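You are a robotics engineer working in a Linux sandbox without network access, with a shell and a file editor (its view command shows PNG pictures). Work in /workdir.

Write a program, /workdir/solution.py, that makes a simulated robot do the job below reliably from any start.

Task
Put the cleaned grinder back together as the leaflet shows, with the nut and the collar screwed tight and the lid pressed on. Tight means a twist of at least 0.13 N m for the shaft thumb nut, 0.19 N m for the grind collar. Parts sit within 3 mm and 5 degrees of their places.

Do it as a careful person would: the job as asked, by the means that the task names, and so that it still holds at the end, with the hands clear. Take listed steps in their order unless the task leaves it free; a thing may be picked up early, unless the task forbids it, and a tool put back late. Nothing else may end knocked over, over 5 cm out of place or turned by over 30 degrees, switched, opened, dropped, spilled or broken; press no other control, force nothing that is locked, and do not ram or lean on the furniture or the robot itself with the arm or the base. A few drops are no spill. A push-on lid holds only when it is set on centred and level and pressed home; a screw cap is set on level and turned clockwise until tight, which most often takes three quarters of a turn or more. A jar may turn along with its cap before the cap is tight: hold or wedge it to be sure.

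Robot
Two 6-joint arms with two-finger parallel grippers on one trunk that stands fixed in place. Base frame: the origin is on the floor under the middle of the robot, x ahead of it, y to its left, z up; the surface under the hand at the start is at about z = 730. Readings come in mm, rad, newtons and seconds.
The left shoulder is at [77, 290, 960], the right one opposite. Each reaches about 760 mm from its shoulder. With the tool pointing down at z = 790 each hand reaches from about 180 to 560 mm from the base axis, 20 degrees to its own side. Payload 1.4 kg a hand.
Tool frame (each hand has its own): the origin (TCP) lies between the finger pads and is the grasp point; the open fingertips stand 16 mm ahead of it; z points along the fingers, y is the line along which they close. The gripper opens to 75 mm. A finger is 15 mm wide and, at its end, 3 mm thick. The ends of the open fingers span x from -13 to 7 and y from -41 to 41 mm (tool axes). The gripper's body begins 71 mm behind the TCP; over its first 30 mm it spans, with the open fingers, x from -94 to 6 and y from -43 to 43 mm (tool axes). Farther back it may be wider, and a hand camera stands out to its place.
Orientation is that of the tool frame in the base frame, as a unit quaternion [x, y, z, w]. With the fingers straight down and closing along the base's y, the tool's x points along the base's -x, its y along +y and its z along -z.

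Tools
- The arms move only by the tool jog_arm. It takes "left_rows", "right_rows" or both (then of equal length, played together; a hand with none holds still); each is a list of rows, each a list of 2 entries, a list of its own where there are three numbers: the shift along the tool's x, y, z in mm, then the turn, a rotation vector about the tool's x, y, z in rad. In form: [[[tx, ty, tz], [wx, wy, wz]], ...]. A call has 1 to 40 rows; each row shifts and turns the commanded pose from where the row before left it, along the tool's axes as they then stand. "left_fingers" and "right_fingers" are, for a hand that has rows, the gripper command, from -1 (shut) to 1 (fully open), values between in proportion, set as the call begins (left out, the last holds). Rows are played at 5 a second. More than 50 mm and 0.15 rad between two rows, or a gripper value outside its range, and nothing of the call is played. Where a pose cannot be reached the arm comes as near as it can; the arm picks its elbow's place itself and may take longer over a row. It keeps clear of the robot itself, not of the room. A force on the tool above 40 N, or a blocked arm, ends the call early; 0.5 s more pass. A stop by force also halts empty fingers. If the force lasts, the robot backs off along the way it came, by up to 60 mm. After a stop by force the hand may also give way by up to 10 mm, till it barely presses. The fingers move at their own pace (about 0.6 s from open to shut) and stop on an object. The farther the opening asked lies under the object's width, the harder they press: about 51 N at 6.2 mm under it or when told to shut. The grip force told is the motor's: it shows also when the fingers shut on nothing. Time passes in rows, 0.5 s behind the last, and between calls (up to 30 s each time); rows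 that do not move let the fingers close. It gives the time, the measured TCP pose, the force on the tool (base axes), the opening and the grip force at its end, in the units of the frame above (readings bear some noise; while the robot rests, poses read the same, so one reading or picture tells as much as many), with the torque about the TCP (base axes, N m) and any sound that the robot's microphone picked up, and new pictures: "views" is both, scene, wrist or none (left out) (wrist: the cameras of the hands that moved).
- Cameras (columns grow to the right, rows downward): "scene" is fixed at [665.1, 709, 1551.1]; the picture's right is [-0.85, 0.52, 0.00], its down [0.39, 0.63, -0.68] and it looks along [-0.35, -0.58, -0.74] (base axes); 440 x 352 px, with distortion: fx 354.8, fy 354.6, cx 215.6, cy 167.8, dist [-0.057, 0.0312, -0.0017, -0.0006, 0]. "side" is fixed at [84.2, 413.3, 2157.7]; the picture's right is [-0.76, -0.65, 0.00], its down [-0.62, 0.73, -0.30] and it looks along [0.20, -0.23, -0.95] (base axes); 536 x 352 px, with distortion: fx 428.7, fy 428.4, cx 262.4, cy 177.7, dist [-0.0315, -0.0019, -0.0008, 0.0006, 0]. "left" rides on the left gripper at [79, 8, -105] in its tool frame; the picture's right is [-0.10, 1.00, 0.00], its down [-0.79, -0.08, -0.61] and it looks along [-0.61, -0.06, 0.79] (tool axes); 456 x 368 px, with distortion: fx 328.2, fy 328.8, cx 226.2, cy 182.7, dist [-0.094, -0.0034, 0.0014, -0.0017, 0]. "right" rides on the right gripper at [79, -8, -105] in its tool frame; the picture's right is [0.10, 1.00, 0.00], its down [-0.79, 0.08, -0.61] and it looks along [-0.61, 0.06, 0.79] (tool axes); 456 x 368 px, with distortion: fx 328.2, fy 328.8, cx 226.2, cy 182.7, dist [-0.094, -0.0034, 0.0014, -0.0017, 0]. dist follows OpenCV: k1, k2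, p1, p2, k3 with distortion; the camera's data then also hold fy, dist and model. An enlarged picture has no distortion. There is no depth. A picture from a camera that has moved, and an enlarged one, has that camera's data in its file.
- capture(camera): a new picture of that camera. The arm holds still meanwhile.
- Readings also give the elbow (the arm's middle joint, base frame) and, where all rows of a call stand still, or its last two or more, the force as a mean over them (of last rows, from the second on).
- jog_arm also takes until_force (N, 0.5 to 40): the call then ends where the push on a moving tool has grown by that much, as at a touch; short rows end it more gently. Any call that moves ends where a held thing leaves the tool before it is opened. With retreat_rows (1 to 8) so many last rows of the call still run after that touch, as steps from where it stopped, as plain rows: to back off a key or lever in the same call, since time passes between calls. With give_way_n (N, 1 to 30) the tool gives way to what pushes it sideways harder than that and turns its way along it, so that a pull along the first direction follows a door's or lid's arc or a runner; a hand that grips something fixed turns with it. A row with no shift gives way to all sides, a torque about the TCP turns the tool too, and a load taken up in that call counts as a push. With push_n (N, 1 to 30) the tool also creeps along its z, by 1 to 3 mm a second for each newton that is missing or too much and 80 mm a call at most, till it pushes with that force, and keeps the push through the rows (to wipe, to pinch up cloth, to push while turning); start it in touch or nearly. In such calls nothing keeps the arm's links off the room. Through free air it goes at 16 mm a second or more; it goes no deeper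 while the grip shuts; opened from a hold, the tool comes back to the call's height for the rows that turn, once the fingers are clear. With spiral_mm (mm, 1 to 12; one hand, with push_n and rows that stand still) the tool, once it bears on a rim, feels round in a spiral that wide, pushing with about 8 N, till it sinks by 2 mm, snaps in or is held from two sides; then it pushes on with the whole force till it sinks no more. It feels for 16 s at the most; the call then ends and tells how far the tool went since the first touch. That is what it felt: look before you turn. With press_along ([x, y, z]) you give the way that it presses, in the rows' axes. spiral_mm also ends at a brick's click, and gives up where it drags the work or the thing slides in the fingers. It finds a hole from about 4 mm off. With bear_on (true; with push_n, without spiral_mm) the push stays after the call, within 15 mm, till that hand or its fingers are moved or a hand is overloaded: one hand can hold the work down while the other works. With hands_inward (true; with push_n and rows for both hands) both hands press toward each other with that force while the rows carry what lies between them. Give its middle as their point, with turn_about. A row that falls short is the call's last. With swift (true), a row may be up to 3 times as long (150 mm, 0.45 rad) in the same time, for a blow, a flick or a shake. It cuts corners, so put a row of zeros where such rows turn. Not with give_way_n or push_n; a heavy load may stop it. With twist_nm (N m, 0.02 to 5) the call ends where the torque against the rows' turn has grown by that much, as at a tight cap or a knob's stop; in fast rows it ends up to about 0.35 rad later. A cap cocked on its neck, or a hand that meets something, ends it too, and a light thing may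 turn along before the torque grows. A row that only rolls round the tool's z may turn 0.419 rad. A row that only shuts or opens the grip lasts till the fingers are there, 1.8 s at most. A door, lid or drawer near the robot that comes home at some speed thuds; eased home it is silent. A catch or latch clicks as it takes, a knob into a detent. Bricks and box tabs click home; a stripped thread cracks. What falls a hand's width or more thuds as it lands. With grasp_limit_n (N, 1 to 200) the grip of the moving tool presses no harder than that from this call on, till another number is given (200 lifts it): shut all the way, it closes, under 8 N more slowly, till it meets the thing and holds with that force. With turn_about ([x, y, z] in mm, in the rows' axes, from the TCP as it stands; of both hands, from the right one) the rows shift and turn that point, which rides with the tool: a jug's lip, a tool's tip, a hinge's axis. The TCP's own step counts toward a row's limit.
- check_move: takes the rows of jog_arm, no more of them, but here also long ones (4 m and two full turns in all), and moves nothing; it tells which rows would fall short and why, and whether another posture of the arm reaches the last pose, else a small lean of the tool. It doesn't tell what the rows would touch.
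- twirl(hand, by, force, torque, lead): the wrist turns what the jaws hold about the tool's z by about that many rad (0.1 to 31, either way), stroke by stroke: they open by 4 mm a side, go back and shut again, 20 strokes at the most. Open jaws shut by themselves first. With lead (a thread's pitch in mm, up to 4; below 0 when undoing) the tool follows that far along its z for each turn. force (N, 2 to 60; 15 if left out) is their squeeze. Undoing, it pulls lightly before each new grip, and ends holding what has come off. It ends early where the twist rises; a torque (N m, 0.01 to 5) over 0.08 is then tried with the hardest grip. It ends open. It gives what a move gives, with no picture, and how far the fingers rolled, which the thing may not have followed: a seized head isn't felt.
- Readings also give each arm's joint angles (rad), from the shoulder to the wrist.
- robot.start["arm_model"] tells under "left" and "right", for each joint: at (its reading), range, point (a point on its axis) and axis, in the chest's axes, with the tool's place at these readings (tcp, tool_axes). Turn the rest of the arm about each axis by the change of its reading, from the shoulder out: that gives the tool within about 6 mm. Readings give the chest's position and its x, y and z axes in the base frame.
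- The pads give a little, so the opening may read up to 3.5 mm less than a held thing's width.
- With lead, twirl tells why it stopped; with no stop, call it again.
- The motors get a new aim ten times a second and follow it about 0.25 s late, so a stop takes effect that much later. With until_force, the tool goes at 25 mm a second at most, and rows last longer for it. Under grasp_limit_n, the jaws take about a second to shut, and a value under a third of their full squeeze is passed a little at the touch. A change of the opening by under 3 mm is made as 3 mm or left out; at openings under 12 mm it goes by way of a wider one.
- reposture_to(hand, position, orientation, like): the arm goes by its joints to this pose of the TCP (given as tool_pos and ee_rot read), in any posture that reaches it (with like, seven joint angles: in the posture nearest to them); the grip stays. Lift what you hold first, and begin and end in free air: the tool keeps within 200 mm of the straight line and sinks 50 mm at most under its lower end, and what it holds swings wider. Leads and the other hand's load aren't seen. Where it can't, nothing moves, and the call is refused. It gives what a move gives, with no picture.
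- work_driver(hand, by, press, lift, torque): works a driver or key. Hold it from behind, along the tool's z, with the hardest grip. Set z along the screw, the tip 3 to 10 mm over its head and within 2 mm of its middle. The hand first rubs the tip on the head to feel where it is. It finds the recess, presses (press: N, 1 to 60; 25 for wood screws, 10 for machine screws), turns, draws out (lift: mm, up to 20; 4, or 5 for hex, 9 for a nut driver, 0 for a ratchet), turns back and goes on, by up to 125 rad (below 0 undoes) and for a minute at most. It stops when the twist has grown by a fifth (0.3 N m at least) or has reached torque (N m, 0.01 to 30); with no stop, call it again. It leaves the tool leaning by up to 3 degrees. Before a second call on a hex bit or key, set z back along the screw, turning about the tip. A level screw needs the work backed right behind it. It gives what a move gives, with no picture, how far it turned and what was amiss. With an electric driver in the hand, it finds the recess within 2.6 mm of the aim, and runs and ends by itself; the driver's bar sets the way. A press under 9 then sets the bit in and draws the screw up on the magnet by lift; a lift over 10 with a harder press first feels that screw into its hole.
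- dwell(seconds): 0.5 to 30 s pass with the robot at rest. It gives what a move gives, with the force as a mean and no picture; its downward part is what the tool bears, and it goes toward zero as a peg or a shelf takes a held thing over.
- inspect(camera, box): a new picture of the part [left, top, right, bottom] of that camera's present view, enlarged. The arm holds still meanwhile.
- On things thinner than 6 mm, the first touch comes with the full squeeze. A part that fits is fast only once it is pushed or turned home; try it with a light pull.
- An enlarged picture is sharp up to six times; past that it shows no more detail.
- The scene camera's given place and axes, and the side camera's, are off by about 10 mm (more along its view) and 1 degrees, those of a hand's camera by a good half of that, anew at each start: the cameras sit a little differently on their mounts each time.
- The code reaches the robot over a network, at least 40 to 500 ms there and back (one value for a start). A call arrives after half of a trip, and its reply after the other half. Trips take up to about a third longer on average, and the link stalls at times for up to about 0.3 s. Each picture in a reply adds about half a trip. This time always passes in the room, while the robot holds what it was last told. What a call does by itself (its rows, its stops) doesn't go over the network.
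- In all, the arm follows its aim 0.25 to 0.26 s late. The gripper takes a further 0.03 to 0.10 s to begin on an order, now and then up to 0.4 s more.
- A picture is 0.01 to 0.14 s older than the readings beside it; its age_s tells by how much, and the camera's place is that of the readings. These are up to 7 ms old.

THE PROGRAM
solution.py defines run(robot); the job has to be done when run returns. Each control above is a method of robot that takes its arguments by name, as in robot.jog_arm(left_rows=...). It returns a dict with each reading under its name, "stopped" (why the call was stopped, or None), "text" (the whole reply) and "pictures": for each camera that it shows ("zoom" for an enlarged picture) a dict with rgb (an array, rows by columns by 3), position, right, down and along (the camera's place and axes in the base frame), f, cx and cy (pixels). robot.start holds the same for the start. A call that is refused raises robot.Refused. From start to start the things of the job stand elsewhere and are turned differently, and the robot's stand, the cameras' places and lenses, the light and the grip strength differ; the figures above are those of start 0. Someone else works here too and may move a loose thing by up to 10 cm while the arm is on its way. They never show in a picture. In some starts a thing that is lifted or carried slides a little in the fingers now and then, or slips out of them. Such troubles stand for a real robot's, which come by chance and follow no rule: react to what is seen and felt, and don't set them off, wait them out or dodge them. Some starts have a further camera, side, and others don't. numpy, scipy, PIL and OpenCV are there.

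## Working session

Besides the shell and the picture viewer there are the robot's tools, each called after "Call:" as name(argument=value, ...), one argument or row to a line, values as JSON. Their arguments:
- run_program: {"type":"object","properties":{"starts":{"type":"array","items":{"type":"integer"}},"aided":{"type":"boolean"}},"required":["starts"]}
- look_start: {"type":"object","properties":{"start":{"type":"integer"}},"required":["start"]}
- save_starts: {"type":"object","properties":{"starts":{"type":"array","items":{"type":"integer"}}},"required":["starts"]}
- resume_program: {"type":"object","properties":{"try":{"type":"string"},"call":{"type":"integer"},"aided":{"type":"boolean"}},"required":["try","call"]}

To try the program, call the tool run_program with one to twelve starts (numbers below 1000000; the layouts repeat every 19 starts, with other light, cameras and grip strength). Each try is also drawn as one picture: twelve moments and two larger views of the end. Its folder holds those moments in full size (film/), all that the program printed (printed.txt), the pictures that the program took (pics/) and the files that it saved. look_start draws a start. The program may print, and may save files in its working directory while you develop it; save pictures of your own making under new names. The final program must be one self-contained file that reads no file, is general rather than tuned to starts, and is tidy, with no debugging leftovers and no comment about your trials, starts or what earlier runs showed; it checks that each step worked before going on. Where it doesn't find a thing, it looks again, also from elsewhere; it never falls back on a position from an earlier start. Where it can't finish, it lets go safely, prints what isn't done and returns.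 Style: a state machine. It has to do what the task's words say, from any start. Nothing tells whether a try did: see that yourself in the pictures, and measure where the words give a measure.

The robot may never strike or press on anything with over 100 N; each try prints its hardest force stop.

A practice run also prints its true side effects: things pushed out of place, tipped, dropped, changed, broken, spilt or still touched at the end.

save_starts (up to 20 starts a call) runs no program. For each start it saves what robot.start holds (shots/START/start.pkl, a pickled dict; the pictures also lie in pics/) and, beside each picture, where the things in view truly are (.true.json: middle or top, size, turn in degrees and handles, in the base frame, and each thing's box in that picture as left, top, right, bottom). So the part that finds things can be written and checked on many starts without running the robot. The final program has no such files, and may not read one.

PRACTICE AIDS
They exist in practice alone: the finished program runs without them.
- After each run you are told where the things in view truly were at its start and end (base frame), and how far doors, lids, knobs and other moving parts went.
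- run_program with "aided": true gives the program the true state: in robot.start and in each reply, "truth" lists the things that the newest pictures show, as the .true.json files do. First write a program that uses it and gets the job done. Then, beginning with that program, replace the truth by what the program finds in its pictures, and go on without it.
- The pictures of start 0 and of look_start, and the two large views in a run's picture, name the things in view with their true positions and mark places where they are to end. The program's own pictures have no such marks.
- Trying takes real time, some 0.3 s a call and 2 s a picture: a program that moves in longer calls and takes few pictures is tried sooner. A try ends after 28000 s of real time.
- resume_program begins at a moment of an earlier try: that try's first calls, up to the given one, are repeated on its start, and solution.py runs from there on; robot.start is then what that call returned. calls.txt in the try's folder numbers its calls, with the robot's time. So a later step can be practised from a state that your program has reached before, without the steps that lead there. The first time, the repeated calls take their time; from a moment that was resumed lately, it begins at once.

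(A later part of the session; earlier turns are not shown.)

```bash
cd /workdir; cat src/k_find.py
```

```text
# ---------------------------------------------------------------- finding things

CELL = 5.0
CELLS = np.mgrid[120:900:CELL, -750:750:CELL, :1][..., 0].transpose(1, 2, 0)

# Colours are lightness, red over green and green over blue, each against the board's wood: a middle and a leeway.
SHADES = np.array([(1 / 3, 1 / 3, 1 / 3), (1, -1, 0), (0, 1, -1)], np.float32)
GREY = np.array([-12, -19, -28], np.float32)
STEEL, BRASS = ((-20, -11, -19), (130, 12, 19)), ((-30, 9, 64), (90, 15, 28))
PAPER, BLUE, BLACK = ((50, -14, -20), (35, 9, 12)), ((-85, -39, -59), (70, 13, 15)), ((-170, -13, -25), (70, 12, 14))
COLOURS = {"body": BLUE, "carrier": ((-90, 78, -4), (80, 24, 25)), "hopper": BLUE, "guard": ((-45, 44, 58), (75, 16, 32)),
           "collar": STEEL, "bellows": BLACK, "cup": STEEL, "lid": ((-78, 28, 12), (45, 13, 17)), "ring": STEEL,
           "chute": BLACK, "sweeper": BRASS, "cone": STEEL, "nut": BRASS, "spacer": ((50, -15, -26), (50, 10, 13)),
           "spring": STEEL}

# Where the left hand looks from at first, the right one in mirror: x, y, z, yaw, and pitch in degrees.
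LOOKOUTS = [(370, 420, 965, 1.0, 0), (310, 290, 980, 0, -5), (380, 330, 965, -1.2, 0),
            (350, 160, 965, 1.0, 0), (290, 110, 980, -0.2, -5), (330, 130, 965, -1.3, 0)]


def votes_from(views, maps, z):
    """For each cell of the table's plan, the mean of what the views' maps tell about it at a height."""
    points = CELLS + np.multiply.outer(z, UP)
    total, count = np.zeros((2, *CELLS.shape[:2]))
    for view, values in zip(views, maps):
        shown = view.look_up(view.open, points) * np.minimum(view.scale(points) / 1.5, 1) ** 2
        total, count = total + shown * view.look_up(values, points), count + shown
    return total / (count + 0.2), count


def footprint(votes, outline, yaw=0.0, seam=4):
    """For each cell, the mean of the votes under an outline that is put there, less that of a seam round it."""
    half = math.ceil(np.linalg.norm(outline, axis=1).max() / CELL) + seam + 1
    corners = np.array(outline) @ rotation((0, 0, yaw))[:2, :2].T / CELL + half
    inner = cv2.fillPoly(np.zeros((2 * half + 1,) * 2, np.float32), [np.round(corners[:, ::-1]).astype(np.int32)], 1)
    outer = cv2.dilate(inner, np.ones((2 * seam + 1,) * 2)) - inner
    return cv2.filter2D(votes, -1, inner / inner.sum() - 0.5 * outer / outer.sum(), borderType=cv2.BORDER_CONSTANT)


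def best_place(votes, outline, yaws, z):
    """The pose, at a height, in which an outline gathers the most votes; and how many."""
    rates = [footprint(votes, outline, yaw) for yaw in yaws]
    k = int(np.argmax([values.max() for values in rates]))
    return shift(*CELLS.reshape(-1, 3)[rates[k].argmax()] + z * UP) @ spin(z=yaws[k]), rates[k].max()


def likeness(shade, colour):
    return np.clip(2 * (1.4 - np.linalg.norm((shade - np.float32(colour[0])) / np.float32(colour[1]), axis=-1)), 0, 1)


@dataclass
class Find:
    """What came of trying a shape at a place."""

    merit: float
    place: np.ndarray
    shown: float = 0.0
    frame: np.ndarray = None
    spread: tuple = None
    views: list = None


class Finder(Fastener):
    """Finding the board, the leaflet, the body and the parts in pictures of the table.

    `tried` keeps the finds of the present search, `absent` the kinds and places that came to nothing.
    """

    def __init__(self, robot):
        super().__init__(robot)
        self.parts, self.missing, self.views, self.tried, self.absent = [], [], [], {}, []
        self.part = self.body = self.board = self.hope = None

    def overlook(self, arm, view):
        """Note in a view which pixels are not hidden by the robot itself."""
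        view.arm, view.play = arm, arm.play
        view.hands = [(hand_shape(round(arm.gap)), arm.frame, 2.0), (SHAPES["trunk"], np.eye(4), 2.0)]
        ground = view.ground(view.pixels(8), TABLE)
        shown = ~hidden_by(view.hands, ground.reshape(-1, 3), view.eye).reshape(ground.shape[:2]) & (view.scale(ground) > 0.7)
        view.open = cv2.resize(cv2.erode(shown.astype(np.float32), np.ones((2, 2))), tuple(view.size // 2))
        view.shade = 100 * np.log(cv2.resize(view.rgb, tuple(view.size // 2), interpolation=cv2.INTER_AREA)
                                  + np.float32(8)) @ SHADES.T
        return view

    @contextlib.contextmanager
    def back_at(self, view):
        """For a while, think of the arm that took a picture as standing where it stood then."""
        arm, told = view.arm, view.arm.told
        arm.note(view.told @ inverse(arm.camera.anchor))
        arm.play = view.play
        view.frame = arm.camera.frame
        yield
        arm.note(told)

    def off_board(self, points):
        """How far points lie outside the board's outline; below zero over it."""
        return (np.abs(apply(inverse(self.board.frame), points)[..., :2]) - self.board.shape.high[:2]).max(axis=-1)

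    def support(self, points):
        return np.where(self.off_board(points) < 0, BOARD, TABLE)

    def on_table(self, points):
        """Whether points lie on the board or on the table round it."""
        return (self.off_board(points) < 220) & (apply(inverse(self.board.frame), points)[..., 0] > -215)

    def vacant(self):
        """Which cells of the table's plan lie neither under a known thing nor under the robot's stand."""
        cells = (self.on_table(CELLS) & (SHAPES["trunk"].distance(CELLS.reshape(-1, 3) + BOARD * UP, 9) > 3).reshape(CELLS.shape[:2]))
        cells = cells.astype(np.uint8)
        for thing in self.things:
            if thing.kind not in ("board", "dock") and thing.holder not in self.arms:
                corners = (apply(thing.frame, thing.shape.points) - CELLS[0, 0])[:, 1::-1] / CELL
                cv2.fillPoly(cells, [cv2.convexHull(np.round(corners).astype(np.int32))], 0)
        return cells

    def find_board(self, views):
        """Find the board, and from its outline where each hand's camera truly was."""
        warmths = [np.log(view.rgb[..., 0] + np.float32(30)) - np.log(view.rgb[..., 2] + np.float32(30)) for view in views]
        wood = [warmth > np.percentile(warmth, 25) + 0.3 for warmth in (cv2.GaussianBlur(w, (0, 0), 0.7) for w in warmths)]
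        frame, share = best_place(votes_from(views, wood, BOARD)[0], BOARD_OUTLINE, np.arange(-90, 90, 2) * DEG, BOARD)
        if share < 0.3:
            raise Setback("the board is not to be seen")
        self.board = self.add("board", frame, (12, 12, 0.1, 0.001, 0.001, 0.03))
        shown = [len(view.edges(self.board.shape, self.board.frame, view.hands)[0]) for view in views]
        order, prior, rounds = np.argsort(shown)[::-1], (self.belief.mean, self.belief.cov), []
        wood = [ndimage.label(ndimage.binary_opening(mask, iterations=3))[0].astype(np.int16) for mask in wood]
        while len(rounds) < 2 or len(rounds) < 5 and max(rounds)[0] < 0.72:
            self.belief.mean, self.belief.cov = map(np.copy, prior)
            fits = [self.register(views[i], wood[i]) for i in order]
            rounds.append((sum(fit.score * fit.count for fit in fits if fit) / sum(shown), len(rounds),
                           self.belief.mean, self.belief.cov))
            order = np.r_[order[2:8], order[:2], order[8:]]
        self.belief.mean, self.belief.cov = max(rounds)[2:]
        self.things.append(Thing(self.belief, "dock", shift(*DOCK), (1, 1, 0.1, 0.001, 0.001, 0.01), self.board))

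    def register(self, view, patches):
        """Fit the board's outline in a view, led by the numbered patches of wood colour that lie on it."""
        with self.back_at(view):
            inner = view.project(apply(self.board.frame, np.mgrid[-120:121:20, -380:381:20, :1].reshape(3, -1).T))
            inner = inner[view.holds(inner)].astype(int)
            mask = ndimage.binary_fill_holes(np.isin(patches, np.setdiff1d(patches[inner[:, 1], inner[:, 0]], 0)))
            sketch = view.cut()
            sketch.tone = cv2.GaussianBlur(np.dstack([mask] * 3) * np.float32(100), (0, 0), 1)
            return self.fit(view.cut(), view.arm.camera, self.board, covers=view.hands, sketch=sketch)

    def study(self, view):
        """Refer a view's colours to the board's wood, and note how much each pixel stands out from the bare top."""
        with self.back_at(view):
            ground = view.ground(view.pixels(2), BOARD)
        beside = self.off_board(ground)
        near = (view.open > 0.9) & self.on_table(ground)
        view.odd = np.zeros_like(view.open)
        if near.sum() < 2000:
            view.open = view.odd
            return
        view.shade = view.shade - np.median((view.shade - (beside > 0)[..., None] * GREY)[near], axis=0)
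        apart = []
        for plain, side in ((0 * GREY, -beside), (GREY, beside)):
            bare = (near & (side > 0) & (likeness(view.shade, (plain, (35, 8, 10))) > 0.5)).astype(np.float32)
            weights = cv2.blur(bare, (41, 41))[..., None]
            usual = (cv2.blur(view.shade * bare[..., None], (41, 41)) + 0.02 * plain) / (weights + 0.02)
            apart.append(np.linalg.norm((view.shade - usual) / np.float32((26, 7, 9)), axis=-1) + 99 * (side < -6))
        view.odd = np.clip(np.minimum(*apart) - 1, 0, 1).astype(np.float32)
        for thing in self.things:
            self.blot(view, thing)

    def blot(self, view, thing):
        """What a known thing covers tells nothing about other things."""
        points = apply(thing.frame, thing.shape.points)
        points = points[(points - view.eye) @ view.frame[:3, 2] > 30]
        if thing is not self.board and len(points) > 2:
            outline = cv2.convexHull(np.round(view.project(points) / 2).astype(np.int32))
            cv2.fillPoly(view.open, [outline], 0)
            cv2.polylines(view.open, [outline], True, 0, 12 if thing.kind == "leaflet" else 3)

    def find_leaflet(self, views):
        """Find the leaflet by the front edge of its paper behind the board."""
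        votes = votes_from(views, [likeness(view.shade, PAPER) for view in views], TABLE + 8)[0]
        paper = np.maximum.accumulate(votes * (apply(inverse(self.board.frame), CELLS)[..., 0] > self.board.shape.high[0] - 30))
        front = np.maximum(paper - np.roll(paper, 4, axis=0), 0)
        frame, share = best_place(front, rounded(10, 10, 210, 1), np.arange(-40, 41, 2) * DEG, TABLE)
        if share > 0.15:
            leaflet = self.add("leaflet", frame, (8, 8, 0.1, 0.001, 0.001, 0.03))
            for view in views:
                self.blot(view, leaflet)
        return share

    def holders(self, kind):
        """The poses in which the board's holders bear a part."""
        held = {"spacer": [shift(*POST)], "chute": [shift(*DOCK) @ spin(z=yaw) @ shift(36, 0, 2) for yaw in (0, math.pi)]}
        return [self.board.frame @ local for local in held.get(kind, ())]

    def rests(self, kind, place, ups, yaws=None):
        """The poses, each with its spreads, in which a thing may lie at a place."""
        shape, beside = SHAPES[kind], self.off_board(place)
        radius, middle = norm((shape.high - shape.low)[:2]) / 2.8, (shape.low + shape.high) / 2 * (kind != "body")
        outward = [self.off_board(place + step) - beside for step in np.eye(3)]
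        slants = [(0, level) for level, fits in ((BOARD, beside < 15), (TABLE, beside > radius - 15)) if fits]
        if -0.7 * radius - 8 < beside < radius + 8 or kind == "body" and beside > -130:
            slants += [(min(share * (BOARD - TABLE) / radius, 0.6), TABLE) for share in (0.5, 0.8)]
        rests = []
        for up, (tilt, level) in itertools.product(ups, slants):
            period = TURN if norm(up[:2]) and not shape.period else shape.period
            loose = 0.08 if tilt or kind == "chute" or norm(up[:2]) else 0.03 if len(slants) > 1 else 0.005
            for yaw in np.arange(0, period + 0.01, 0.22) if yaws is None else yaws:
                frame = (shift(*place) @ spin(*tilt * np.cross(UP, outward)) @ spin(z=yaw) @ pose(swing(up, UP))
                         @ shift(*-middle))
                rests.append((lowered(shape, frame, level), (4, 4, 0.3 + 20 * loose, loose, loose, 0.15)))
        return rests + [(frame, (2, 2, 1, 0.02, 0.02, 0.05)) for frame in self.holders(kind)
                        if norm(frame[:2, 3] - place[:2]) < 35]

    def unsteadiness(self, kind, frame):
        """By how many millimetres a thing in this pose would hover, sink in or topple."""
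        shape = SHAPES[kind]
        if kind == "body" or any(norm(frame[:3, 3] - held[:3, 3]) < 5 for held in self.holders(kind)):
            return 0.0
        points = apply(frame, sole(shape))
        beside = self.off_board(points)
        least, most = (points[:, 2] - np.where(beside < leeway, BOARD, TABLE) for leeway in (3, -3))
        borne = points[least < max(least.min(), 0) + 2.5, :2].astype(np.float32)
        inside = cv2.pointPolygonTest(cv2.convexHull(borne), apply(frame, shape.points.mean(axis=0))[:2].tolist(), True)
        return max(least.min(), -most.min(), -inside, 1.5) - 1.5

    def best_views(self, kind, place, views):
        """The views that show a place best, by their numbers, and the worth of each."""
        size = norm(SHAPES[kind].high - SHAPES[kind].low) / 2
        around = place + 0.5 * size * np.vstack([np.eye(3), -np.eye(3), np.zeros(3)])
        worths = np.array([view.look_up(view.open, around).mean() ** 3 * view.scale(place) for view in views])
        return [i for i in np.argsort(worths)[:-4:-1] if worths[i] > 0.25 * worths.max()], worths

    def examine(self, kind, place, views, likes, rests):
        """Try a thing's shape at a place in the views that show it best."""
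        shape = SHAPES[kind]
        size, (chosen, worths) = norm(shape.high - shape.low) / 2, self.best_views(kind, place, views)
        cuts = {i: views[i].cut(place, 1.3 * size + 20) for i in chosen}
        covers = {i: views[i].hands + self.covers(hands=())[:-1] for i in chosen}
        tints = {i: cv2.dilate(likes[i] * views[i].open, np.ones((5, 5))) for i in chosen}

        def judge(i, start, frame, spread):
            stiffness = np.linalg.inv(variance(spread, level_axes(shape, frame)))
            fit = refine(cuts[i], shape, start, stiffness, frame, covers[i])
            tint = views[i].look_up(tints[i], apply(fit.frame, fit.points)).sum() / max(fit.count, 1)
            whole = len(cuts[i].edges(shape, fit.frame, (), -1000)[0])
            merit = (fit.score - 1 / math.sqrt(fit.count + 4)) * (0.3 + 0.7 * tint) * min(1, fit.count / (0.55 * whole + 1))
            return merit * (1 - min(0.04 * self.unsteadiness(kind, fit.frame), 0.3)), fit.frame, spread

        best, firsts = Find(0.0, place, views=[views[i] for i in chosen]), []
        if not chosen:
            return best
        for frame in search(cuts[chosen[0]], shape, [rest[0] for rest in rests], 7 + 0.25 * size, covers[chosen[0]],
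                            5 + len(rests) // 25, True):
            rest = min(rests, key=lambda rest: abs(rest[0][2, 3] - frame[2, 3]) + norm(rest[0][:3, :3] - frame[:3, :3]))
            firsts.append(judge(chosen[0], frame, frame, rest[1]))
        for merit, frame, spread in sorted(firsts, key=lambda first: -first[0])[:3 + len(rests) // 60]:
            merits = [judge(i, (search(cuts[i], shape, [frame], 4, covers[i], 1) or [frame])[0], frame, spread)[0]
                      for i in chosen[1:]]
            merit = np.average([merit] + merits, weights=worths[chosen])
            if merit > best.merit:
                best = Find(merit, place, worths[chosen].sum(), frame, spread, best.views)
        return best

    def locate_body(self, views):
        """The likeliest find of the body, which is sought by its base."""
        likes = [view.odd * likeness(view.shade, BLUE) for view in views]
        votes = votes_from(views, likes, BOARD + 20)[0] * votes_from(views, [view.odd for view in views], BOARD + 20)[0]
        base = best_place(np.sqrt(votes), np.subtract(BASE_OUTLINE, (BASE_MIDDLE, 0)), np.arange(0, math.pi, 0.05), BOARD)[0]
        finds = []
        for frame in (base @ spin(z=turn) @ shift(-BASE_MIDDLE, 0, 50) for turn in (0, math.pi)):
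            rests = self.rests("body", frame[:3, 3], [UP], heading(frame[:3, 0]) + np.arange(-2, 3) * 0.1)
            finds.append(self.examine("body", frame[:3, 3], views, [view.odd for view in views], rests))
        return max(finds, key=lambda find: find.merit)

    def locate(self, kind, views, fallen=False):
        """The likeliest find of one kind of thing in the views."""
        if kind == "body":
            return self.locate_body(views)
        shape, best = SHAPES[kind], Find(0.0, None)
        radius, height = {"cup": (26, 52), "chute": (14, 15), "guard": (21, 10)}.get(
            kind, (min((shape.high - shape.low)[:2]) / 2, shape.high[2] / 2))
        ups = [UP, *CHUTE_UPS] if kind == "chute" else ups_of(kind) if fallen else [UP]
        likes = [view.odd * likeness(view.shade, COLOURS[kind]) for view in views]
        cells = CELLS + np.multiply.outer(self.support(CELLS) + height, UP)
        rates = footprint(votes_from(views, likes, cells[..., 2])[0], rounded(0, *[radius - 2] * 3), 0, 2) * self.vacant()
        least, tried, fresh = max(0.06, 0.25 * rates.max()), self.tried.setdefault((kind, fallen), []), 0
        while fresh < 5 and rates.max() > least and not (best.merit > 0.48 and radius > 12):
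            place = cells.reshape(-1, 3)[rates.argmax()]
            rates[np.linalg.norm(cells - place, axis=-1) < radius + 8] = 0
            chosen = [views[i] for i in self.best_views(kind, place, views)[0]]
            find = next((find for find in tried if norm(find.place - place) < 8 and set(find.views) == set(chosen)), None)
            if not find:
                find, fresh = self.examine(kind, place, views, likes, self.rests(kind, place, ups)), fresh + 1
                find.merit *= 0.85 ** sum(kind == other and norm(place - spot) < 15 for other, spot in self.absent)
                if kind == "spring" and find.merit and find.frame[2, 2] < 0.7:
                    find.merit -= 0.04
                tried.append(find)
            best = max(find, best, key=lambda find: find.merit)
        return best

    def adopt(self, thing, find, views):
        """Take a find for a thing."""
        thing.put(find.frame, find.spread, None, level_axes(thing.shape, find.frame))
        self.things.append(thing)
        for view in find.views:
            with self.back_at(view):
                self.fit(view.cut(thing.middle, norm(thing.shape.high - thing.shape.low)), view.arm.camera, thing,
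                         covers=view.hands + self.covers(thing, ())[:-1])
        for view in views:
            self.blot(view, thing)

    def view_from(self, arm, frame):
        self.travel(arm, frame, 0)
        return self.overlook(arm, self.panorama(arm))

    def peer(self, place, views):
        """One more view of a place, from a side that these views do not have; None if no hand gets there."""
        around = place + 22 * np.vstack([np.eye(3)[:2], -np.eye(3)[:2], UP])
        sides = [view.eye - place for view in views if view.look_up(view.open, around).mean() > 0.5]

        def merit(eye):
            fresh = min((angle_between(eye - place, side) for side in sides), default=1)
            return self.showing(around, eye) * min(1, 0.3 + 1.5 * fresh)

        for arm in sorted((arm for arm in self.arms if not arm.load), key=lambda arm: norm(place - arm.chain.base)):
            frame = self.viewpoint(arm, place, (290, 350, 230), merit)
            if frame is not None:
                try:
                    view = self.view_from(arm, frame)
                except Setback:
                    continue
                self.fit(view.cut(), arm.camera, self.board)
                self.study(view)
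                return view
        return None

    def gather(self):
        """Find the missing things.  Doubtful finds get a closer look, and then the places that were seen least.

        `hope` tells for each cell of the table's plan how likely they are there.
        """
        missing, views, hope = self.missing, self.views, self.hope
        cells, closely = CELLS + (BOARD + 8) * UP, []
        for _ in range(14):
            doubtful = []
            for thing in list(missing):
                find = self.locate(thing.kind, views, bool(self.part) or len(views) > 19)
                looks = sum(norm(find.place - place) < 40 for place in closely) if find.merit else 0
                if find.merit > 0.47 - 0.06 * min(looks, 2) and find.shown > 2.2 - looks:
                    missing.remove(thing)
                    self.adopt(thing, find, views)
                elif find.merit > 0.25 and looks < 2:
                    doubtful.append(find)
            self.unknown = max((thing.shape.high[2] + 10 for thing in missing), default=0)
            if not missing:
                self.views, self.tried = [], {}
                return
            unseen = hope * self.vacant() * np.exp(-2 * votes_from(views, [view.odd for view in views], BOARD + 8)[1])
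            place = cells.reshape(-1, 3)[cv2.GaussianBlur(unseen, (0, 0), 7).argmax()]
            if doubtful and (len(closely) % 2 or max(find.merit for find in doubtful) > 0.33):
                place = max(doubtful, key=lambda find: find.merit).place
            hope = hope * np.clip(np.linalg.norm(cells - place, axis=-1) / 120, 0.15, 1)
            closely.append(place)
            views += filter(None, [self.peer(place, views)])
        self.views, self.tried, self.hope = views[-10:], {}, np.sqrt(self.hope)
        raise Setback("not found: " + ", ".join(thing.kind for thing in missing))

    def survey(self):
        """Look over the whole table with both hands, and find the board and the leaflet."""
        views, self.unknown = [], SHAPES["body"].high[2]
        for arm in self.arms:
            self.park(self.other(arm))
            side = np.sign(arm.chain.base[1])
            for x, y, z, yaw, pitch in LOOKOUTS:
                with contextlib.suppress(Setback):
                    views.append(self.view_from(arm, hand_down((x, side * y, z), side * yaw, pitch * DEG)))
        self.find_board(views)
        for view in views:
            self.study(view)
        self.find_leaflet(views)
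        self.parts = [Thing(self.belief, kind, np.eye(4), [1] * 6) for kind in [*COLOURS, "spring", "spring"]]
        self.body = self.parts.pop(0)
        self.missing, self.views = [self.body, *self.parts], views
        self.hope = np.clip((130 - self.off_board(CELLS)) / 80, 0, 1)

    def lose(self, thing):
        """A thing has been moved or has fallen; it is to be sought round the place where it was."""
        self.hope = np.exp(-0.5 * (np.linalg.norm(CELLS[..., :2] - thing.middle[:2], axis=-1) / 90) ** 2) + 0.01
        if thing in self.things:
            self.things.remove(thing)
            self.missing.append(thing)
            self.absent.append((thing.kind, thing.middle))
```

```bash
cd /workdir; cat src/h_bench.py src/g_room.py
```

```text
# ---------------------------------------------------------------- the bench: looking and travelling

class Bench:
    """Both arms, the things on the table, and what the hand cameras tell about them.

    While things are missing, the arms stay above them: `unknown` is how far they may rise over the board.
    """

    SHARPEST = 6.5

    def __init__(self, robot):
        self.robot, self.belief = robot, Belief()
        self.arms = [Arm(robot, side, self.belief) for side in ("left", "right")]
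        self.things, self.unknown = [], 0
        for arm in self.arms:
            self.calibrate(arm, robot.start["pictures"][arm.side])

    def other(self, arm):
        return self.arms[1 - self.arms.index(arm)]

    def add(self, kind, frame, spread):
        self.things.append(Thing(self.belief, kind, frame, spread))
        return self.things[-1]

    def room(self, arm, skip=(), also=(), alone=False):
        other = self.other(arm)
        placed = [(thing.shape, thing.frame) for thing in self.things if thing is not arm.load and thing not in skip]
        if self.unknown:
            placed.append((SHAPES["unseen"], shift(z=BOARD + self.unknown)))
        return Room(arm, placed + list(also), None if alone else other.balls(other.q))

    def go(self, arm, frame, gap=None):
        """Bring the hand to a pose through free air.  Tells whether there was a way."""
        arm.regain()
        goal, room = arm.joints_for(frame), self.room(arm)
        if arm.chain.slack(goal) < 0:
            raise Setback(f"the {arm.side} arm cannot reach there")
        for path in itertools.islice(room.routes(goal, max(gap or 0, arm.gap), arm.load_balls()), 0, 24, 3):
            path = arm.paced(path)
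            if min(room.from_robot(q) for q in path) > 32 or not arm.objection(path):
                arm.bias = arm.sway = np.zeros(3)
                arm.follow(path, gap)
                return True
        return False

    def park(self, arm):
        return gap_between(arm.frame, arm.home)[0] > 30 and self.go(arm, arm.home)

    def travel(self, arm, frame, gap=None):
        """Bring the hand to a pose; the other arm makes way if it has to."""
        goal, arm.errand = arm.joints_for(frame), frame
        if goal is not None and self.room(arm).from_robot(goal) < min(30, self.room(arm, alone=True).from_robot(goal)):
            self.park(self.other(arm))
        if not (self.go(arm, frame, gap) or self.park(self.other(arm)) and self.go(arm, frame, gap)):
            raise Setback(f"no clear way for the {arm.side} arm")

    def leave(self, arm, way, length):
        """Move a hand out from among things: in a direction, or drawn back as well where room or reach are short."""
        room, balls, choices = self.room(arm), hand_balls(round(arm.gap)), []
        for k, back in enumerate((0, 0.7, 2, 10)):
            offset = length * unit(way - back * arm.frame[:3, 2])
            frames = [shift(*(share * offset)) @ arm.frame for share in np.linspace(0, 1, 12)]
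            if arm.chain.slack(arm.joints_for(frames[-1])) > 0:
                spaces = room.spaces(frames, balls, 0.1)
                choices.append((max(spaces[0] - spaces.min() - 1, 0), k, offset))
        if choices:
            arm.slide(min(choices)[2])

    # Pictures

    def snap(self, arm, points=None, spare=0.0):
        """A picture from a hand, enlarged so that it just holds these points with some millimetres to spare."""
        lens = arm.lens
        size, middle = np.array(lens["rgb"].shape[1::-1]), np.array([lens["cx"], lens["cy"]])
        box = np.r_[0, 0, size]
        if points is not None:
            local = apply(inverse(arm.camera.frame), points)
            depth = max(float(np.median(local[:, 2])), 50.0)
            flat = np.clip(local[:, :2] / np.maximum(local[:, 2:], 20), -0.8, 0.8)
            uv = middle + lens["f"] * flat * (1 + lens["dist"][0] * (flat ** 2).sum(axis=1, keepdims=True))
            low, high = uv.min(axis=0) - spare * lens["f"] / depth, uv.max(axis=0) + spare * lens["f"] / depth
            low, high = np.clip(low, 0, size), np.clip(high, 0, size)
            half = size / 2 * min(1, max(((high - low) / size).max(), lens["f"] / depth / self.SHARPEST, 1 / 6))
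            centre = np.clip((low + high) / 2, half, size - half)
            box = np.r_[centre - half, centre + half]
        picture = self.robot.inspect(camera=arm.side, box=np.round(box).astype(int).tolist())["pictures"]["zoom"]
        arm.note(camera_frame(picture) @ inverse(arm.camera.anchor))
        return View(picture, arm.camera.frame)

    def panorama(self, arm):
        """All that a hand's camera sees, twice as sharp: four enlarged pictures put together."""
        lens = arm.lens
        size = np.array(lens["rgb"].shape[1::-1])
        whole = dict(f=2 * lens["f"], cx=2 * lens["cx"], cy=2 * lens["cy"], rgb=np.zeros((*2 * size[::-1], 3), np.uint8))
        for corner in itertools.product((0, 0.48), repeat=2):
            box = np.r_[size * corner, size * np.add(corner, 0.52)]
            tile = self.robot.inspect(camera=arm.side, box=np.round(box).astype(int).tolist())["pictures"]["zoom"]
            scale = whole["f"] / tile["f"]
            warp = np.array([(scale, 0, whole["cx"] - scale * tile["cx"]), (0, scale, whole["cy"] - scale * tile["cy"])])
            layer = cv2.warpAffine(np.maximum(tile["rgb"], 1), warp, tuple(2 * size), None, cv2.INTER_CUBIC,
                                   cv2.BORDER_REPLICATE)
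            inside = cv2.warpAffine(np.ones(size[::-1], np.uint8), warp, tuple(2 * size), None, cv2.INTER_NEAREST) > 0
            shared = inside & (whole["rgb"][..., 1] > 40)
            gain = np.median(whole["rgb"][shared] / np.maximum(layer[shared], 1), axis=0) if shared.sum() > 500 else 1
            whole["rgb"][inside] = np.clip(layer[inside] * gain, 0, 255)
        arm.note(camera_frame(tile) @ inverse(arm.camera.anchor))
        return View({**tile, **whole}, arm.camera.frame)

    def covers(self, but=None, hands=None):
        """What may hide a thing, as (shape, pose, margin)."""
        things = [(thing.shape, thing.frame, 0.3) for thing in self.things if thing is not but and thing.kind != "board"]
        hands = [(hand_shape(round(arm.gap)), arm.frame, 0.8) for arm in (self.arms if hands is None else hands)]
        return things + hands + [(SHAPES["trunk"], np.eye(4), 2.0)]

    def looks(self, view, camera, thing, covers):
        """The shape that a thing shows.  A grip draws the rubber bellows in; the hand's own camera tells how far."""
        arm = thing.holder
        if thing.kind != "bellows" or arm not in self.arms:
            return thing.shape
        pads = inverse(thing.local) @ shift(*PAD)
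        if camera is arm.camera:
            arm.squash = max(np.arange(0.6, 1.01, 0.02), key=lambda share: refine(
                view, Squashed(thing.shape, pads, share), thing.frame, [1.5] * 3 + [0.04] * 3, None, covers, (8, 4, 2, 1.1)).score)
        return Squashed(thing.shape, pads, arm.squash)

    def fit(self, view, camera, thing, shape=None, covers=None, sketch=None):
        """Find a thing near where it is expected and take that in; a sketch of its outline may lead the way.

        Returns the fit; False if it is not found, None if it does not show from there.
        """
        view.frame = camera.frame
        covers = self.covers(thing) if covers is None else covers
        shape, frame = shape or self.looks(view, camera, thing, covers), thing.frame
        points = view.edges(shape, frame, covers)[0]
        if len(points) < 12:
            return None
        centre, size = points.mean(axis=0), 2 * norm(points.std(axis=0))
        ray = centre - apply(inverse(frame), view.eye)
        noise = variance([0.1] * 3 + [0.001 + 0.25 / size] * 3, centre)
        noise[:3, :3] += np.outer(ray, ray) * (0.003 if thing.kind in ("body", "fingers") else 0.004 + 0.2 / size) ** 2
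        frame, cov = thing.apparent(ray), self.belief.doubt(thing, camera, ray) + noise
        there = adjoint(shift(*-centre))[:3]
        there, along = there @ cov @ there.T, unit(ray)
        across = np.eye(3) - np.outer(along, along)
        reach, depth = 3 * math.sqrt(np.linalg.eigvalsh(across @ there @ across)[-1]), math.sqrt(along @ there @ along)
        depths = (0, -1.3 * depth, 1.3 * depth) if depth * size * view.scale(frame[:3, 3]) ** 2 > 4 * view.f else (0,)
        guesses = [frame @ shift(*(along * d)) @ turn for d in depths
                   for turn in variants(shape, cov, centre * (0, 0, 1) if shape.period < TURN else centre)]
        starts, stiffness = [frame], np.linalg.inv(cov)
        if sketch:
            starts += [refine(sketch, shape, frame, stiffness, frame, covers, (first, 14, 8, 4, 2.5)).frame for first in (20, 45)]
        elif reach * view.scale(apply(frame, centre)) > 4 or len(guesses) > 1:
            guesses = [guesses[i] for i in RANDOM.permutation(len(guesses))[:150]]
            starts += search(view, shape, guesses, reach, covers, keep=3 + len(guesses) // 15)
        fits = [refine(view, shape, start, stiffness, frame, covers) for start in starts]
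        misses = [untwist(inverse(frame) @ fit.frame) for fit in fits]
        merits = [fit.score - 0.004 * miss @ stiffness @ miss for fit, miss in zip(fits, misses)]
        best = fits[int(np.argmax(merits))]
        if max(merits) < max(0.38 if thing.kind == "spring" else 0.45, 0.16 + 2 / math.sqrt(best.count + 1)):
            return False
        self.belief.observe(thing, camera, ray, inverse(view.frame) @ best.frame, best.info, noise)
        return best

    def calibrate(self, arm, picture):
        """Learn where the camera sits from the fingers that it sees."""
        return self.fit(View(picture), arm.camera, arm.fingers, hand_shape(round(arm.gap, 1)), ())

    def sight(self, arm, things, points=None, spare=6.0):
        """Look at things, and tell for each whether it was found."""
        if points is None:
            points = np.vstack([apply(thing.frame, thing.shape.points) for thing in things])
        spread = max(math.sqrt(np.diag(self.belief.doubt(thing, arm.camera))[:3].max()) for thing in things)
        view = self.snap(arm, points, spare + 2.5 * spread)
        return [self.fit(view, arm.camera, thing) for thing in things]

    def showing(self, points, eye, but=None, hands=()):
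        """The share of these points that no thing and none of these hands hides from a place."""
        return 1 - hidden_by(self.covers(but, hands), points, eye).mean()

    def in_sight(self, arm, thing):
        """Whether enough of a thing should show to a hand's camera."""
        points = apply(thing.frame, probes(thing.shape)[::3, :3])
        local = apply(inverse(arm.camera.frame), points)
        inside = (np.abs(local[:, :2]) < local[:, 2:] * (0.66, 0.53)).all(axis=1)
        return inside.mean() > 0.5 and inside.mean() * self.showing(points[inside], arm.camera.frame[:3, 3], thing, self.arms) > 0.35

    def viewpoint(self, arm, point, distances, merit, pitches=(15, 0, 30, 42, -15), apart=24):
        """The best clear pose with the camera on a point, a little below the fingertips; merit(eye) is 0 to 1."""
        room, radial = self.room(arm), heading(point - arm.chain.base)
        choices = sorted((0.12 * i + 0.04 * k + 0.1 * abs(yaw), distance, pitch, radial + yaw)
                         for i, distance in enumerate(distances) for k, pitch in enumerate(pitches)
                         for yaw in np.arange(-90, 91, 15) * DEG)
        best, most = None, -0.3
        for cost, distance, pitch, yaw in choices:
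            if 1 - cost <= most:
                break
            frame = hand_down(point, yaw, pitch * DEG) @ shift(*-apply(arm.camera.local, distance * unit((0, -0.2, 1))))
            if room.at(frame, arm.gap, arm.load_balls(), 25) >= 24 and room.from_robot(arm.joints_for(frame)) > apart:
                worth = merit(apply(frame, arm.camera.local[:3, 3]))
                if worth > 0.2 and worth - cost > most:
                    best, most = frame, worth - cost
        return best

    def face(self, arm, thing):
        """Bring a hand's camera where a thing shows well, from another side than now.  Tells whether it got there."""
        points, side = apply(thing.frame, probes(thing.shape)[::4, :3]), arm.camera.frame[:3, 3] - thing.middle
        frame = self.viewpoint(arm, thing.middle, (190, 250, 330), lambda eye: min(1, 1.5 * self.showing(points, eye, thing))
                               * min(1, 0.5 + 1.5 * angle_between(eye - thing.middle, side)))
        if frame is None:
            return False
        try:
            self.travel(arm, frame, 75)
        except Setback:
            return False
        return True


# ---------------------------------------------------------------- keeping clear

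class Room:
    """What one arm has to keep clear of: the table, the things, the robot's trunk and the other arm."""

    MARGIN = 14.0

    def __init__(self, arm, placed, other=None):
        """`placed` are (shape, pose) pairs, `other` the balls of the other arm."""
        self.arm, self.other = arm, other
        self.solids = [(shape, inverse(frame)) for shape, frame in placed]
        corners = np.array([apply(frame, list(itertools.product(*zip(shape.low, shape.high)))) for shape, frame in placed])
        self.lows, self.highs = corners.reshape(-1, 8, 3).min(axis=1), corners.reshape(-1, 8, 3).max(axis=1)

    def spaces(self, frames, balls, cap=MARGIN):
        """For each pose, the least distance from balls carried there to the table and the things."""
        frames = np.reshape(frames, (-1, 4, 4))
        points = (balls[:, :3] @ frames[:, :3, :3].transpose(0, 2, 1) + frames[:, None, :3, 3]).reshape(-1, 3)
        radii = np.tile(balls[:, 3], len(frames))
        least = np.minimum(points[:, 2] - radii - TABLE, cap)
        low, high = (points.T - radii).min(axis=1) - cap, (points.T + radii).max(axis=1) + cap
        for i in np.nonzero(((self.lows < high) & (self.highs > low)).all(axis=1))[0]:
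            shape, back = self.solids[i]
            least = np.minimum(least, shape.distance(apply(back, points), cap + radii) - radii)
        return least.reshape(len(frames), -1).min(axis=1)

    def from_robot(self, q):
        """The least distance from the robot's stand and from the other arm."""
        balls = self.arm.balls(q)[6:]
        least = (SHAPES["trunk"].distance(balls[:, :3], 120) - balls[:, 3]).min() + 6
        if self.other is not None:
            least = min(least, (cdist(balls[:, :3], self.other[:, :3]) - balls[:, 3:] - self.other[:, 3]).min())
        return float(least)

    def clearance(self, q, gap, load=None, cap=MARGIN, frame=None):
        """The room round the arm at these joint angles; `load` are the balls of what it holds."""
        frame = self.arm.frame_at(q) if frame is None else frame
        balls = self.arm.balls(q, gap, frame)
        if load is not None:
            balls = np.vstack([balls, moved(frame, load)])
        return min(self.spaces(np.eye(4), balls, cap)[0], self.from_robot(q))

    def at(self, frame, gap, load=None, cap=MARGIN, slack=0.04):
        """The room round the arm with the hand at a pose; far below zero out of reach."""
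        q = self.arm.joints_for(frame)
        return self.clearance(q, gap, load, cap, frame) if self.arm.chain.slack(q) > slack else -100.0

    def routes(self, goal, gap, load=None):
        """Clear ways from where the arm is to a goal, as closely spaced joint angles; the plainest first."""
        chain, start = self.arm.chain, self.arm.q
        ends = [(chain.forward(q)[:3, 3], self.clearance(q, gap, load)) for q in (start, goal)]

        def steps(a, b):
            return np.linspace(a, b, 2 + int(np.abs((b - a) * (30, 30, 25, 17, 14, 10)).max()))[1:]

        def free(q):
            place = chain.forward(q)[:3, 3]
            need = min([self.MARGIN] + [room + 0.15 * norm(place - end) for end, room in ends]) - 1.5
            return chain.slack(q) > 0 and self.clearance(q, gap, load) >= need

        def raised(q, by):
            if not by:
                return q
            tool = chain.forward(q)
            inward = unit(np.r_[(chain.base - tool[:3, 3])[:2], 0])
            tries = [chain.solve(shift(*(by * (UP + k * inward))) @ tool) for k in (0, 0.4, 0.8)]
            return next((q for q in tries if chain.slack(q) > 0.02), q - by / 450 * np.array([0, 1, 0, 0, 0, 0]))

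        def eased(q):
            tries = [chain.solve(shift(*apply(spin(z=k * TURN / 12), (20, 0, 12))) @ chain.forward(q)) for k in range(12)]
            return max([q] + [q for q in tries if chain.slack(q) > 0.02], key=lambda q: self.clearance(q, gap, load, 40))

        first, last = eased(start), eased(goal)
        rises = sorted(itertools.product((0, 40, 90, 150, 220, 290), repeat=2), key=sum)
        ways = itertools.chain(
            (way for a, b in rises for way in ([raised(start, a), raised(goal, b)], [first, raised(first, a), raised(last, b), last])),
            ([first, raised(first, a), raised((start + goal) / 2, 150) + RANDOM.normal(0, 0.3, 6), raised(last, b), last]
             for a, b in RANDOM.choice((0, 40, 90, 150), (80, 2))))
        tested = {}
        for way in ways:
            legs = [(a, b) for a, b in zip([start, *way], [*way, goal]) if a is not b]
            for a, b in legs:
                key = a.tobytes() + b.tobytes()
                if key not in tested:
                    tested[key] = all(free(q) for q in RANDOM.permutation(steps(a, b)))
                if not tested[key]:
                    break
            else:
                yield np.vstack([steps(a, b) for a, b in legs])
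```

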